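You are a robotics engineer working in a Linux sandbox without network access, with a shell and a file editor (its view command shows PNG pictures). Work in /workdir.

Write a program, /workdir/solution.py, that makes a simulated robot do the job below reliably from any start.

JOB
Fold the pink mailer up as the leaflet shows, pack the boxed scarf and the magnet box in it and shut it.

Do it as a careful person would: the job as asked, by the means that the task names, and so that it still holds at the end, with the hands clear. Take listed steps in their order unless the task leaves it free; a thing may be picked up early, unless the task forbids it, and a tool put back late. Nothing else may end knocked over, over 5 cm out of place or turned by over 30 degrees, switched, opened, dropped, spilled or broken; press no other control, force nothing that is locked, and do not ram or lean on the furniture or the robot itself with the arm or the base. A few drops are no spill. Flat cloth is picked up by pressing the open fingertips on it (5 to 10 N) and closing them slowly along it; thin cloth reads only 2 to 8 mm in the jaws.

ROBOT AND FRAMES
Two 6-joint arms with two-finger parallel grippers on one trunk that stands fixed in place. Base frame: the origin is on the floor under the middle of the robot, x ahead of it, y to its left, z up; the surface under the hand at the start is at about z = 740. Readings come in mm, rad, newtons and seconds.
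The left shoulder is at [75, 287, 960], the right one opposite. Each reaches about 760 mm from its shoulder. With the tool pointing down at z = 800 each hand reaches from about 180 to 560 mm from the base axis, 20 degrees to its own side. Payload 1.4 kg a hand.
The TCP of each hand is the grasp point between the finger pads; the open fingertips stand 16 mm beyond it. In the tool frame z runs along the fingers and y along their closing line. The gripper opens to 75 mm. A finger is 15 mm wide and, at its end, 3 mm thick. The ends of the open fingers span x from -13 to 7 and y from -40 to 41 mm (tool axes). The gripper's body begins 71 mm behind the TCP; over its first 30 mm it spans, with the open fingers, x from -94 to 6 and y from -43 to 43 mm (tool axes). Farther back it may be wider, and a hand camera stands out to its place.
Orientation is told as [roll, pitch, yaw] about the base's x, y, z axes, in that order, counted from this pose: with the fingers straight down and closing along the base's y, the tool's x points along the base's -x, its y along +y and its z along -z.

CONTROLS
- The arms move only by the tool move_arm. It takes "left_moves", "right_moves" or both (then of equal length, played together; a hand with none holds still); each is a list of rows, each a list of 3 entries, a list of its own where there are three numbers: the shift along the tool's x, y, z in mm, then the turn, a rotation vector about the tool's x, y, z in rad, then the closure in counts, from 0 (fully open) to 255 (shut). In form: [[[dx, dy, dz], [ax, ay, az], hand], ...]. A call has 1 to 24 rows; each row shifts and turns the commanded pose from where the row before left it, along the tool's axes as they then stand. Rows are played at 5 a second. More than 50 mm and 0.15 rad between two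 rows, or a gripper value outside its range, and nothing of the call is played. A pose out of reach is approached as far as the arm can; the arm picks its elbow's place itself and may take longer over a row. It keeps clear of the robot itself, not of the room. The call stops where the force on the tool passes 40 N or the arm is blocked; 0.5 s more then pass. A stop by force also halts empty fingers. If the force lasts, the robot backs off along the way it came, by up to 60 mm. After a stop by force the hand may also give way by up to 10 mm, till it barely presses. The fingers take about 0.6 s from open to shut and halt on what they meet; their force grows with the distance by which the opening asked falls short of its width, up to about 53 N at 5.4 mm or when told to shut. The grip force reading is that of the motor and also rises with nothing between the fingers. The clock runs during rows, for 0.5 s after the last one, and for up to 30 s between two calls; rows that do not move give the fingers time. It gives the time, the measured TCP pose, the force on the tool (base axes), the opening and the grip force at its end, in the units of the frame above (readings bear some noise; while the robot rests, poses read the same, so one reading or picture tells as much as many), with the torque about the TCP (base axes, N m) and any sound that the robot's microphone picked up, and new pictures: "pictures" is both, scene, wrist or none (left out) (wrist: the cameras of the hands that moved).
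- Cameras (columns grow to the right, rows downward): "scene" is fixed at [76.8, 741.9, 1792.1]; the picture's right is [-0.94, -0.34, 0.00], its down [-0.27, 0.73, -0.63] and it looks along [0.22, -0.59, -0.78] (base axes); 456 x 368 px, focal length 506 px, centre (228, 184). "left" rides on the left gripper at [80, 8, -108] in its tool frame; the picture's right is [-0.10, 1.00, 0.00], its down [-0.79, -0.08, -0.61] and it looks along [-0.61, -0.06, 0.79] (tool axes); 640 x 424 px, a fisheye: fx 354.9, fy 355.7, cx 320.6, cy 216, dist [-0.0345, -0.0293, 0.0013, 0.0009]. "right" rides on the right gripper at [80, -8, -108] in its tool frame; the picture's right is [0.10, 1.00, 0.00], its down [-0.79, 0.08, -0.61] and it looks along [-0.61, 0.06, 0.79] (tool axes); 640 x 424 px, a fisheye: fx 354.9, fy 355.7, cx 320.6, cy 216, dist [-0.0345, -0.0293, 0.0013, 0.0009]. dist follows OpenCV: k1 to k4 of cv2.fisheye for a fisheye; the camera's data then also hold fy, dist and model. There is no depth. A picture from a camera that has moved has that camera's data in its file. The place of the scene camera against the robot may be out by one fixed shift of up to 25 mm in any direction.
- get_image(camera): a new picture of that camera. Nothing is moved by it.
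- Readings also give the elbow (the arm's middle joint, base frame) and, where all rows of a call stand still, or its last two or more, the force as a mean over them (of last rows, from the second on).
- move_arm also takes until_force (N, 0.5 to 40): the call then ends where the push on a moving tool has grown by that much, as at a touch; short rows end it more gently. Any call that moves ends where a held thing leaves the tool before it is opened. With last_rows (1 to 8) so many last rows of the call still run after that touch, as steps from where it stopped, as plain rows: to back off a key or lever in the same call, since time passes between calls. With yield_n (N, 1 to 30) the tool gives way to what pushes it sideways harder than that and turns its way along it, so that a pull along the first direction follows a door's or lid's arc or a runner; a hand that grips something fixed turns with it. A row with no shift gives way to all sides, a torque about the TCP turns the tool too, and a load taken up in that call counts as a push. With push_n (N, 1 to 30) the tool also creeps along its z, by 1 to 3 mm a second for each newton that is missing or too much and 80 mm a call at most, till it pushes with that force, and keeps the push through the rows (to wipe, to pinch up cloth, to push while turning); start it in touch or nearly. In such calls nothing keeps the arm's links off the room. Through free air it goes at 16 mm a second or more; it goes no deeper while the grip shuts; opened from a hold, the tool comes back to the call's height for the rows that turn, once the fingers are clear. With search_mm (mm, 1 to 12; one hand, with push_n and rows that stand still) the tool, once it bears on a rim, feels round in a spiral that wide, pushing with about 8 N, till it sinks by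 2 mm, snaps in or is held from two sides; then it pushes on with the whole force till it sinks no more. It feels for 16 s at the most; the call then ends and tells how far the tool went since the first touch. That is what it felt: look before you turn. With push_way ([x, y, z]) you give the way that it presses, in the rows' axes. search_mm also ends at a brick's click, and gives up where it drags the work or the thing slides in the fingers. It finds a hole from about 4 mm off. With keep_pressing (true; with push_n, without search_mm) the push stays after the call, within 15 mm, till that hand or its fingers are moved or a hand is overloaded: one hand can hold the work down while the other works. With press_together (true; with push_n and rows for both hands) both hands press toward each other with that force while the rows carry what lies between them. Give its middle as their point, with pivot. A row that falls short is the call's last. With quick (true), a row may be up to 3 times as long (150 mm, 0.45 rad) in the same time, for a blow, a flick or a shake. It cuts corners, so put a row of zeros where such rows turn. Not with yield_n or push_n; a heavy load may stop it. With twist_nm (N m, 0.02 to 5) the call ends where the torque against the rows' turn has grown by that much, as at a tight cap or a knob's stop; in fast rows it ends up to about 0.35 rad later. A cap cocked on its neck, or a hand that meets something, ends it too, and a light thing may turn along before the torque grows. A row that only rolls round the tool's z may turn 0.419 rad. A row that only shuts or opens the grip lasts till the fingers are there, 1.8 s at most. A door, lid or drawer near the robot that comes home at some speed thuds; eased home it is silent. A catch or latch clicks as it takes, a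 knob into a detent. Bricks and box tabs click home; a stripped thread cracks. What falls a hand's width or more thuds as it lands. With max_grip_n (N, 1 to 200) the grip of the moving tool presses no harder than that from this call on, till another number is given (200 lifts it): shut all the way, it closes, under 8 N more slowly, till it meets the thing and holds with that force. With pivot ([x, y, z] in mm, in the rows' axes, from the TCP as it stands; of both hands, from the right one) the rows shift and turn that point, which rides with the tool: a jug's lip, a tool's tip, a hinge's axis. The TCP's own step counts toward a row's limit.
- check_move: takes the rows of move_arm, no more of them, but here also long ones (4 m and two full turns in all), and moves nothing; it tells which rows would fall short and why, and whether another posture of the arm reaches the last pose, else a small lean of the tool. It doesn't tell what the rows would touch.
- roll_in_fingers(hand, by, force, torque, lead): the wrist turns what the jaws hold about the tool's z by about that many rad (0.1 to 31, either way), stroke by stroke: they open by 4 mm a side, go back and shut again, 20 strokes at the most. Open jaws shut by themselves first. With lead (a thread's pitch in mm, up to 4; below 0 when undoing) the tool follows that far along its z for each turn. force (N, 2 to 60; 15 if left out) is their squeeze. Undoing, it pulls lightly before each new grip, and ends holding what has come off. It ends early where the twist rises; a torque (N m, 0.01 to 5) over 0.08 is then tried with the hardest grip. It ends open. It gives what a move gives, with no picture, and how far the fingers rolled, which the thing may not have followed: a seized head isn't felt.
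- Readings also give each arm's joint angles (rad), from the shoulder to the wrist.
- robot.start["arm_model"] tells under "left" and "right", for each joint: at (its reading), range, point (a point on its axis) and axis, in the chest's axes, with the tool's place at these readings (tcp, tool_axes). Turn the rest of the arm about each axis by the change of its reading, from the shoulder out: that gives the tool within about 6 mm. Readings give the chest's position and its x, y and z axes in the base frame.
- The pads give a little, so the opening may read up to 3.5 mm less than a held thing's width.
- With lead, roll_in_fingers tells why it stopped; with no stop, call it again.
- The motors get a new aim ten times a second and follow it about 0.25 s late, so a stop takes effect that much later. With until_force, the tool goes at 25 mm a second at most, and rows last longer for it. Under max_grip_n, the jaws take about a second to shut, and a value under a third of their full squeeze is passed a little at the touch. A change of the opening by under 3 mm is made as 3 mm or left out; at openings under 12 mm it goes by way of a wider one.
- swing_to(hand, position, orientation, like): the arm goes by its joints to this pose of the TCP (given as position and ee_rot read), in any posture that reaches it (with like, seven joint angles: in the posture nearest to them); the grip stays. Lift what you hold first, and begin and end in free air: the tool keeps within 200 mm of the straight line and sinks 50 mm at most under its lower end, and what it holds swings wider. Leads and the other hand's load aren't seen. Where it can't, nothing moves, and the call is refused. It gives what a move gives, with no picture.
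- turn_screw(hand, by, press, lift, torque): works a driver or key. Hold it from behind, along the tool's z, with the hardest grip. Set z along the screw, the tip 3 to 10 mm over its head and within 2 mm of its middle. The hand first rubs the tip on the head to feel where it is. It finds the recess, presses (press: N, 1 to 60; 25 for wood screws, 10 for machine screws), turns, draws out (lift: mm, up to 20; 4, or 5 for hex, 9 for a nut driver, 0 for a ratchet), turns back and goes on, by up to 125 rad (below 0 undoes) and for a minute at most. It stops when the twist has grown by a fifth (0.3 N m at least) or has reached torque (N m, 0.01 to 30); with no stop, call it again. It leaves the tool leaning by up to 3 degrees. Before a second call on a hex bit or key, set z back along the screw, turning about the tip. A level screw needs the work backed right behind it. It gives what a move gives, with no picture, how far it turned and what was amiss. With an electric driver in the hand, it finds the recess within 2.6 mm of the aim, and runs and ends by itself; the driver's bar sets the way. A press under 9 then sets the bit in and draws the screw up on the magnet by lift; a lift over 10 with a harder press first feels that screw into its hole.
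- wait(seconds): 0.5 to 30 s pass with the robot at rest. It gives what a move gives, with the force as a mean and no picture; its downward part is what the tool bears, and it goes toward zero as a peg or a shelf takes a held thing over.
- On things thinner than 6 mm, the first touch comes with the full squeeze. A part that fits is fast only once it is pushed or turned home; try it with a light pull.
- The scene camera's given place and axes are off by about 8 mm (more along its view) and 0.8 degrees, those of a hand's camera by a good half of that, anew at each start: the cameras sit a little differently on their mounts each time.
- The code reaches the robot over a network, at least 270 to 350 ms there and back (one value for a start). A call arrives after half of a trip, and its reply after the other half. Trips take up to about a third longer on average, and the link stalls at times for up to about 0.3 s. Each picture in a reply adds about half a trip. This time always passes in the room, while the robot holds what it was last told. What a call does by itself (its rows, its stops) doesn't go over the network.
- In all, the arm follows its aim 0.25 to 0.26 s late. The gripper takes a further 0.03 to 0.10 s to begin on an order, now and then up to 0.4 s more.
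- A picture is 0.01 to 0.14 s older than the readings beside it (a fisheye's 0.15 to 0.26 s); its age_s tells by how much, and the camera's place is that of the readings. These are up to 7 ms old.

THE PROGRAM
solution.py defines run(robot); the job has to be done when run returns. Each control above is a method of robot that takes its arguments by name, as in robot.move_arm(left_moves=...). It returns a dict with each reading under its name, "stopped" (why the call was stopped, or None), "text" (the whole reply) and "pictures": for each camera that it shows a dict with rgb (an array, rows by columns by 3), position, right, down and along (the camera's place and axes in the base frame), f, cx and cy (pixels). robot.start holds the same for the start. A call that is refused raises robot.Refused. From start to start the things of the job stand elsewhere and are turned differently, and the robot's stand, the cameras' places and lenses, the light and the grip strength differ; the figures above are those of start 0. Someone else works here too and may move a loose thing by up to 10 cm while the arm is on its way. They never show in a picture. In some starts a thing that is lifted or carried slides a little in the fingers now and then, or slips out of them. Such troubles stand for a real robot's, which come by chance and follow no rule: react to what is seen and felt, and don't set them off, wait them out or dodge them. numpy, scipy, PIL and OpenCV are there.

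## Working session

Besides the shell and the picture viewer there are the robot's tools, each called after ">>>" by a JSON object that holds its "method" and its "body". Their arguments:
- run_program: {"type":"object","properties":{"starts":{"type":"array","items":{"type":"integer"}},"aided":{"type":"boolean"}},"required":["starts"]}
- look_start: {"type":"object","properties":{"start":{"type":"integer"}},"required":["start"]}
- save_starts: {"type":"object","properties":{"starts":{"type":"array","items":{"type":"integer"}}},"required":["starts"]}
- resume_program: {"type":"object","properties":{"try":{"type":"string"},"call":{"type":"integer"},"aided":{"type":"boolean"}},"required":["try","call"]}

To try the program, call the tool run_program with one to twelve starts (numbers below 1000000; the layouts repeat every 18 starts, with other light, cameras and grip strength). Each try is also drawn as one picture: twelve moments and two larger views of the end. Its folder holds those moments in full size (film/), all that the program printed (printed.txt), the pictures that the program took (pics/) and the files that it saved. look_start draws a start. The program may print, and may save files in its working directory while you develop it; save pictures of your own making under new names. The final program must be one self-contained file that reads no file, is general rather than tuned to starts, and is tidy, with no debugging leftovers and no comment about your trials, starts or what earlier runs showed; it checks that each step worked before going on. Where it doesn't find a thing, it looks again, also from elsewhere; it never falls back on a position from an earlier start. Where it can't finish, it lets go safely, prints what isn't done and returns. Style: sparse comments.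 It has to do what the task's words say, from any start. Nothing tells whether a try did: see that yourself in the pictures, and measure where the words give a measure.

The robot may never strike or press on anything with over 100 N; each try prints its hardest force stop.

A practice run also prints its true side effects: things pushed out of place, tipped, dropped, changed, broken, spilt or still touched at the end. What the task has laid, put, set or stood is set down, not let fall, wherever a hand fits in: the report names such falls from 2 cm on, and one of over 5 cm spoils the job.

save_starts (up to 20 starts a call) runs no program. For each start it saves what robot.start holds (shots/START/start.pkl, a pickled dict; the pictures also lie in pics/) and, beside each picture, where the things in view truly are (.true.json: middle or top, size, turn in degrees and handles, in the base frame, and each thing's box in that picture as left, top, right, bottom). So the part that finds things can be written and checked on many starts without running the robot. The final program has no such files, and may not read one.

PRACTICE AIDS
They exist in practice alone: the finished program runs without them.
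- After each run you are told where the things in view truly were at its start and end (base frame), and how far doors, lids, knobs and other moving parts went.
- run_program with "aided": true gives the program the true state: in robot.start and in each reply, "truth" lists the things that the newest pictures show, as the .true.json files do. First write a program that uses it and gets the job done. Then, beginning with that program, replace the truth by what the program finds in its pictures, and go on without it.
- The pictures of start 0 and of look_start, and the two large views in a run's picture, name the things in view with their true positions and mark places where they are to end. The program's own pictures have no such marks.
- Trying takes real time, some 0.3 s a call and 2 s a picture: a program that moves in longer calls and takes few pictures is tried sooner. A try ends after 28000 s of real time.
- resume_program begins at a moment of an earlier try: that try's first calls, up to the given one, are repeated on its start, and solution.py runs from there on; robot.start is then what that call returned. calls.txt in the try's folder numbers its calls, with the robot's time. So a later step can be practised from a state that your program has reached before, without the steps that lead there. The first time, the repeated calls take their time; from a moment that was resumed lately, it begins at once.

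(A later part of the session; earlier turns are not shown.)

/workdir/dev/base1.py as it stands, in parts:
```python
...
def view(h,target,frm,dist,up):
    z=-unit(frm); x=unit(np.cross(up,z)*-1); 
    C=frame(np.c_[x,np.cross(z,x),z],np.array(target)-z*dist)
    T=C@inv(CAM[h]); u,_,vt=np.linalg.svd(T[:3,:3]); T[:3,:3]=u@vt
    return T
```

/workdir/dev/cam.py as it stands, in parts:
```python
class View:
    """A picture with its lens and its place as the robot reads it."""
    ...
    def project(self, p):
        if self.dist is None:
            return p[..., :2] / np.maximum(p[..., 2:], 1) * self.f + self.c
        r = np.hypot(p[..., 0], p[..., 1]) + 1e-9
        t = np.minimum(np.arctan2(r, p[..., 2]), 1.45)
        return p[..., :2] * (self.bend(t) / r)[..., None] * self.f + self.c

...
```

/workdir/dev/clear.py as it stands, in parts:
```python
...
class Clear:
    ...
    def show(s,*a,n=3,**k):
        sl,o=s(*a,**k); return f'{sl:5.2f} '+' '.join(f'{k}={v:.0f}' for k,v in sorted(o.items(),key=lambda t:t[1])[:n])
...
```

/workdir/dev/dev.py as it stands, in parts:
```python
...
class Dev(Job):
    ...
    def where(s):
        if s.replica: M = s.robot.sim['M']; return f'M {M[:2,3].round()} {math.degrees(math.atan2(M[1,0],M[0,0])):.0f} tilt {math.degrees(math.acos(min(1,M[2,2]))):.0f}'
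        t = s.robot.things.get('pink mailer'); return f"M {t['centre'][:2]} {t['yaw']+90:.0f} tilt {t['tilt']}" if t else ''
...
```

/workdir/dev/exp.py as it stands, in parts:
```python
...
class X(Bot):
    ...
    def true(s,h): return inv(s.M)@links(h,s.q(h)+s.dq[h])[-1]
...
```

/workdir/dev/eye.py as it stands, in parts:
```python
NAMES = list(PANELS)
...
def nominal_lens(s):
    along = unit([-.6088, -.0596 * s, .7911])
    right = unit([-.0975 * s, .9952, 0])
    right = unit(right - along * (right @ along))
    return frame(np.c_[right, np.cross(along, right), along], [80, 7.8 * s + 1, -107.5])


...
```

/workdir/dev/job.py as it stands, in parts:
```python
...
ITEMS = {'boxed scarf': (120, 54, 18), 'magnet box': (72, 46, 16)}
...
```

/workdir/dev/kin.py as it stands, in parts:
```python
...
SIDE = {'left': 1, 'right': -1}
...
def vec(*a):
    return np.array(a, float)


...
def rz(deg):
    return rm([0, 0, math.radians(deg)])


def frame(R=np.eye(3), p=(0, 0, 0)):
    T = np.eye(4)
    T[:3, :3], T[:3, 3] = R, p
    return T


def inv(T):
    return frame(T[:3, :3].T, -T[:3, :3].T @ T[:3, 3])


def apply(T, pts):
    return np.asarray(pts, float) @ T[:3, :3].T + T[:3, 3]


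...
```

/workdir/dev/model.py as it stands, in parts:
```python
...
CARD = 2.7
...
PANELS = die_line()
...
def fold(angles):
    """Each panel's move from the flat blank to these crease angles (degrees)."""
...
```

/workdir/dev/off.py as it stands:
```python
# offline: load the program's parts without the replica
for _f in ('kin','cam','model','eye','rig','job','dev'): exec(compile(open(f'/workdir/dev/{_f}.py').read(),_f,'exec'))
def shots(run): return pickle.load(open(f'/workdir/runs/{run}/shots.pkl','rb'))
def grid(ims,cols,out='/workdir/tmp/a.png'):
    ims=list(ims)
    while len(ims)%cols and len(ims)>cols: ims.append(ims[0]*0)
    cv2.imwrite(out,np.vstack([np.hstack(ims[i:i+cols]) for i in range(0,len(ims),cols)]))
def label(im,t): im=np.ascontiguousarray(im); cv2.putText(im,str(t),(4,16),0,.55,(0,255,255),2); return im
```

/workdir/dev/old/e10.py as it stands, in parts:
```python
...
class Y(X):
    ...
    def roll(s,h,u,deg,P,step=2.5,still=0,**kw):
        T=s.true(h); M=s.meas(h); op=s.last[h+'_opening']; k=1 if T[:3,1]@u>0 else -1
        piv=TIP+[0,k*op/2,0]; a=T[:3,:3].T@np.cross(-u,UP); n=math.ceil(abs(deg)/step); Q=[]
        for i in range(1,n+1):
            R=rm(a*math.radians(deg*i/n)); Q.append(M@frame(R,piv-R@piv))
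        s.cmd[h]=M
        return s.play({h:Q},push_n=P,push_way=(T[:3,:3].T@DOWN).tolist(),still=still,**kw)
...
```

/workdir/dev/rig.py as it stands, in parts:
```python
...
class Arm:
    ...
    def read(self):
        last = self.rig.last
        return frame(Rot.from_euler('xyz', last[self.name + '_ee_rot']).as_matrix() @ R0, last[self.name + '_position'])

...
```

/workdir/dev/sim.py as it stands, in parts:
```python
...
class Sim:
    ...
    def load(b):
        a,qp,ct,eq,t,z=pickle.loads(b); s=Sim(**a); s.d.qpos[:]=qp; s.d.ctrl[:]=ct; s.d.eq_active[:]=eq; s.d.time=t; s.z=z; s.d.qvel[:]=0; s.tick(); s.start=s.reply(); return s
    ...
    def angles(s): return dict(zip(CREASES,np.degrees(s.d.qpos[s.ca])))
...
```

View /workdir/tmp/a.png

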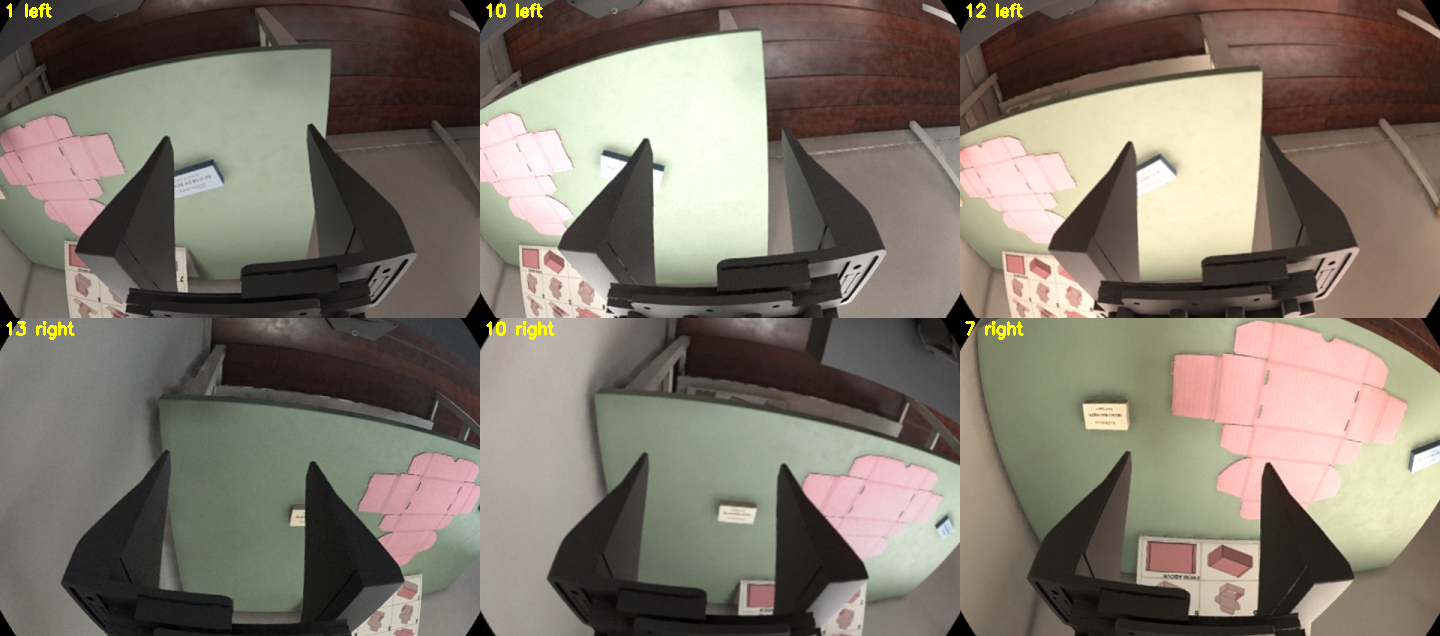

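```bash
cd /workdir && cat >> dev/eye.py <<'E'


def gripper_mask(view, lens, opening):
    """1 where the hand's own fingers and body fill its camera's picture."""
    finger = vec((9.5, -1, 13), (9.5, 2, 13), (-4, -1, 13), (-4, 2, 13), (9.5, -1, -20), (9.5, 7, -20), (-38, -1, -20),
                 (-38, 7, -20), (9.5, -1, -58), (9.5, 22, -52), (-97, -1, -50), (-97, 22, -50))
    body = vec(*[(x, y, z) for x in (-95, 8) for y in (-47, 47) for z in (-57, -85)])
    mask = np.zeros(view.rgb.shape[:2], 'uint8')
    for V in [body] + [(half + [0, opening / 2, 0]) * [1, s, 1] for s in (1, -1) for half in (finger[:8], finger[4:])]:
        at = view.project(apply(inv(lens), (V[:, None] + V).reshape(-1, 3) / 2))
        cv2.fillConvexPoly(mask, cv2.convexHull(at.round().astype('int32')), 1)
    return cv2.dilate(mask, np.ones((5, 5)))


def is_pink(rgb):
    r, g, b = np.moveaxis(np.asarray(rgb, 'float32'), -1, 0)
    return (r > 1.12 * g + 3) & (r > 70) & (b > .8 * g) & (r > b)


def spot(view, camera, hidden, size, around, reach):
    """The place of a box's top face within reach of a point at its height, and how well its four edges show."""
    layers = np.dstack([cv2.GaussianBlur(view.rgb.astype('float32'), (0, 0), .8), 1 - hidden]).astype('float32')
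    to_camera, pitch = inv(camera), 2.0

    def sample(P):
        at = view.project(apply(to_camera, P)).astype('float32')
        return cv2.remap(layers, at[..., 0], at[..., 1], cv2.INTER_LINEAR)

    def step(inside, outside):
        rise = ((inside - outside)[..., :3] / (inside[..., :3] + 30)).max(-1)
        known = np.minimum(inside[..., 3], outside[..., 3]) > .9
        return np.float32(known * (np.clip(rise / .08, 0, 1) - is_pink(inside[..., :3]) - .5))

    half = [round(s / 2 / pitch) for s in size[:2]]
    n = int(reach / pitch) + half[0]
    grid, best = np.mgrid[-n:n + 1, -n:n + 1, :1][..., 0].transpose(1, 2, 0) * pitch, (-9,)
    for yaw in range(0, 180, 6):
        P = grid @ rz(yaw).T + around
        plan, sides = sample(P), []
        for axis in (0, 1):
            window = (2 * half[1] - 2, 1) if axis == 0 else (1, 2 * half[0] - 2)
            for s in (1, -1):
                edge = step(np.roll(plan, 2 * s, axis), np.roll(plan, -2 * s, axis))
                sides.append(np.roll(cv2.blur(edge, window), -s * half[axis], axis))
        score = cv2.blur(np.mean(sides, 0) + np.min(sides, 0), (3, 3)) - 9 * (np.linalg.norm(grid, axis=-1) > reach)
        k = np.unravel_index(score.argmax(), score.shape)
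        best = max(best, (score[k], yaw, *P[k]))
    t = np.linspace(-.9, .9, 14)
    rim = np.array([np.r_[a * size[0] / 2, b * size[1] / 2, 0, normal] for s in (1, -1) for u in t
                    for a, b, normal in ((s, u, (s, 0, 0)), (u, s, (0, s, 0)))])

    def place(x):
        return frame(rz(x[0]), x[1:])

    def profile(x, steps):
        return sample(apply(place(x), rim[:, None, :3] + rim[:, None, 3:] * steps[:, None]))

    def misfit(x, found, weight):
        d = (found - camera[:3, 3]) @ place(x)[:3, :3]
        eye = apply(inv(place(x)), camera[:3, 3])
        off = ((eye - d * eye[2] / d[:, 2:] - rim[:, :3]) * rim[:, 3:]).sum(1)
        return np.r_[off * weight, (x[3] - around[2]) / 4]

    x = vec(*best[1:])
    for width in (7, 4, 3):
        steps = np.arange(-width - 1, width + 1.1, .5)
        g = profile(x, steps)
        rise = ((g[:, :-4] - g[:, 4:])[..., :3] / (g[:, :-4, :3] + 30)).max(-1)
        rise *= np.minimum(g[:, :-4, 3], g[:, 4:, 3]) > .9
        found = apply(place(x), rim[:, :3] + rim[:, 3:] * steps[2:-2][rise.argmax(1), None])
        x = least_squares(misfit, x, loss='cauchy', f_scale=width / 4, args=(found, rise.max(1) > .03)).x
    sides = step(*profile(x, vec(-2.5, 2.5)).transpose(1, 0, 2)).reshape(2, -1, 2).mean(1)
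    return place(x), sides.mean() + sides.min()


def silhouette(angles):
    """Points round each panel of the mailer at these crease angles."""
    F = fold(angles)
    loops = [np.array(PANELS[n][3])[:, :2] for n in NAMES]
    loops = [np.c_[np.stack([a, (a + np.roll(a, -1, 0)) / 2], 1).reshape(-1, 2), np.full(2 * len(a), CARD / 2)] for a in loops]
    return np.vstack([apply(F[n], a) for n, a in zip(NAMES, loops)]), np.cumsum([len(a) for a in loops])[:-1]


class Shade:
    """Compares the mailer's silhouette with the pink in a picture."""

    def __init__(self, view, hidden=0):
        self.view, self.shrink = view, 2 if view.dist is None else 4
        pink, dark = is_pink(view.rgb), view.rgb.max(-1) < 75
        vote = np.float32((1 - hidden) * np.where(pink, 1, np.where(dark, 0, -1)))
        self.vote = cv2.resize(vote, None, fx=1 / self.shrink, fy=1 / self.shrink, interpolation=cv2.INTER_AREA)

    def score(self, camera, shape):
        at = (self.view.project(apply(inv(camera), shape[0])) + .5) / self.shrink - .5
        mask = np.zeros(self.vote.shape, 'uint8')
        for loop in np.split((at.clip(-999, 999) * 8).astype('int32'), shape[1]):
            cv2.fillPoly(mask, [loop], 1, shift=3)
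        return float(self.vote[mask > 0].sum()) / (self.vote.clip(0).sum() + 1)

    def seek(self, camera, angles, reach, turns):
        """The shift of the mailer on the table that suits the picture best, and the share of the pink it explains."""
        shape = silhouette(angles)

        def move(x):
            return frame(rz(x[2]), [x[0], x[1], 0])

        def score(x):
            return self.score(inv(move(x)) @ camera, shape)

        def climb(x):
            for size in (12, 6, 3, 1.5):
                for _ in range(8):
                    tried = x + size * np.r_[np.zeros((1, 3)), np.diag([1, 1, .4]), -np.diag([1, 1, .4])]
                    x, k = max(((y, k) for k, y in enumerate(tried)), key=lambda t: score(t[0]))
                    if k == 0:
                        break
            return x

        shifts = np.linspace(-reach, reach, 1 + round(reach / 15))
        coarse = sorted((vec(x, y, turn) for x in shifts for y in shifts for turn in turns), key=score)
        x = max(map(climb, coarse[-4:]), key=score)
        return move(x), score(x)
E
cat > tmp/v2.py <<'E'
exec(open('/workdir/dev/off.py').read())
import json,time
ims=[]
for i in range(18):
    s=pickle.load(open(f'shots/{i}/start.pkl','rb')); P=s['pictures']
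    T={t['name']:t for c in ('scene','left','right') for t in (lambda d:d if isinstance(d,list) else d['things'])(json.load(open(f'shots/{i}/pics/000_{c}.true.json')))}
    v=View(P['scene']); t0=time.time(); M0=frame(p=(400,0,740)); D,sc=Shade(v).seek(inv(M0)@v.pose,{},200,(-24,0,24)); M=M0@D
    out=f'{i} M {(M[:2,3]-T["pink mailer"]["centre"][:2]).round()} {math.degrees(math.atan2(M[1,0],M[0,0])):.0f} {sc:.2f} {time.time()-t0:.1f}s'
    for h in SIDE:
        v=View(P[h]); hid=gripper_mask(v,nominal_lens(SIDE[h]),75); im=v.rgb[...,::-1].copy(); im[hid>0]=im[hid>0]//2+np.uint8([60,0,0])
        D,sc=Shade(v,hid).seek(inv(M)@v.pose,{},45,(-8,8)); out+=f' | {h[0]} {D[:2,3].round()} {sc:.2f}'
        for n in ITEMS:
            t0=time.time(); U,q=spot(v,v.pose,hid,ITEMS[n],vec(420,300*SIDE[h],740+ITEMS[n][2]),260); t=T.get(n)
            out+=f' {n[0]} {q:.2f}'+(f'{(U[:2,3]-t["centre"][:2]).round()}' if q>.1 and t else '')
            if q>.1:
                c=apply(U,vec((1,1,0),(1,-1,0),(-1,-1,0),(-1,1,0))*ITEMS[n]/2); cv2.polylines(im,[v.project(apply(inv(v.pose),c)).round().astype('int32')],True,(0,0,255) if n[0]=='b' else (255,0,0))
        if i in (1,7,10,12,13,15): ims.append(label(cv2.resize(im,None,fx=.6,fy=.6,interpolation=cv2.INTER_AREA),f'{i} {h}'))
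    print(out,f'{time.time()-t0:.1f}s')
grid(ims,4)
E
python tmp/v2.py
```

```text
0 M [3. 5.] 0 0.46 0.1s | l [-2. 12.] 0.80 b 1.00[-12.  17.] m 0.00 | r [-12.  -6.] 0.76 b -0.12 m 1.00[-2.  4.] 1.0s
1 M [12. -2.] 1 0.74 0.1s | l [-20.  -6.] 0.68 b 0.29[ -2. -10.] m 0.17[-49. 694.] | r [-10.   3.] 0.80 b 0.16[  35. -680.] m 0.17[ 18. -15.] 1.0s
2 M [-11.  20.] -1 0.71 0.1s | l [ 12. -50.] 0.96 b 0.96[ 10. -24.] m -0.12 | r [  2. -12.] 0.87 b -0.18 m 1.00[-3.  7.] 0.9s
3 M [ 34. -17.] 0 0.23 0.1s | l [182.  80.] -0.06 b -0.70 m -0.76 | r [-20.  27.] 0.49 b 0.23[  45. -646.] m 0.29[-10.  29.] 0.8s
4 M [ 39. -35.] 1 0.39 0.1s | l [-42.  20.] 0.76 b 1.00[-8. -8.] m -0.12 | r [-51.  39.] 0.63 b 0.07 m 0.27[-14.   1.] 0.8s
5 M [24. -8.] -2 0.49 0.1s | l [ -51. -186.] -0.11 b 0.26[-30. -28.] m -0.02 | r [-26.   3.] 0.89 b -0.67 m 1.00[-25.  -6.] 0.8s
6 M [-19.  -5.] 0 0.21 0.1s | l [ -75. -178.] 0.00 b 0.26[-8. -1.] m 0.44[ -5. 701.] | r [21. -4.] 0.52 b -0.26 m 1.00[-21.  -6.] 1.0s
7 M [-21.  11.] 0 0.66 0.1s | l [ 18. -24.] 0.32 b 1.00[-18.  -6.] m 0.05 | r [  9. -12.] 0.89 b -0.13 m 1.00[-6.  1.] 0.9s
8 M [-12.  -6.] 1 0.71 0.1s | l [18.  3.] 0.86 b 0.99[ 4. -4.] m -0.15 | r [-4.  4.] 0.86 b -0.60 m 1.00[5. 2.] 0.9s
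9 M [ -6. -15.] 0 0.71 0.1s | l [27. -8.] 0.90 b 1.00[ 15. -16.] m -0.40 | r [ 8. 10.] 0.94 b 0.05 m 1.00[ 6. -1.] 0.9s
10 M [28. -2.] 1 0.66 0.1s | l [ -42. -204.] -0.06 b 0.34[3. 1.] m 0.23[-50. 693.] | r [-3.  3.] 0.69 b 0.00 m 1.00[-4. -1.] 0.9s
11 M [ 11. -24.] 0 0.69 0.1s | l [-20.  62.] 0.84 b 0.56[-20.  25.] m -0.26 | r [-14.  45.] 0.95 b -0.23 m 1.00[14. 18.] 0.9s
12 M [14.  7.] -1 0.25 0.1s | l [ -81. -148.] 0.02 b 0.28[  2. -21.] m 0.23[-63. 714.] | r [-26.  -4.] 0.16 b 0.05 m 0.36[-5.  8.] 0.9s
13 M [3. 7.] 1 0.68 0.1s | l [39. 18.] 0.29 b 0.32[-18.  40.] m -0.05 | r [-2.  6.] 0.84 b 0.18[-303. -775.] m 0.25[-341. -110.] 0.9s
14 M [8. 1.] 0 0.71 0.1s | l [42.  8.] 0.14 b 0.23[ 7. 16.] m 0.28[-50. 702.] | r [-27.   6.] 0.42 b 0.05 m 0.95[-20.   1.] 0.9s
15 M [ 9. -2.] -2 0.48 0.1s | l [-3. -9.] 0.44 b 0.50[  4. -10.] m -0.12 | r [-6. 26.] 0.43 b 0.27[  17. -621.] m 0.61[ 6. 24.] 0.9s
16 M [11. 31.] 1 0.74 0.1s | l [-68. -46.] 0.27 b 0.34[-32. -24.] m 0.21[-54. 632.] | r [ -2. -32.] 0.76 b 0.20[  57. -679.] m 0.73[ 1. 10.] 0.8s
17 M [  5. -11.] -1 0.76 0.1s | l [-6. 15.] 0.72 b 1.00[-10.   5.] m -0.11 | r [-20.  18.] 0.72 b 0.05 m -0.10 0.9s
```

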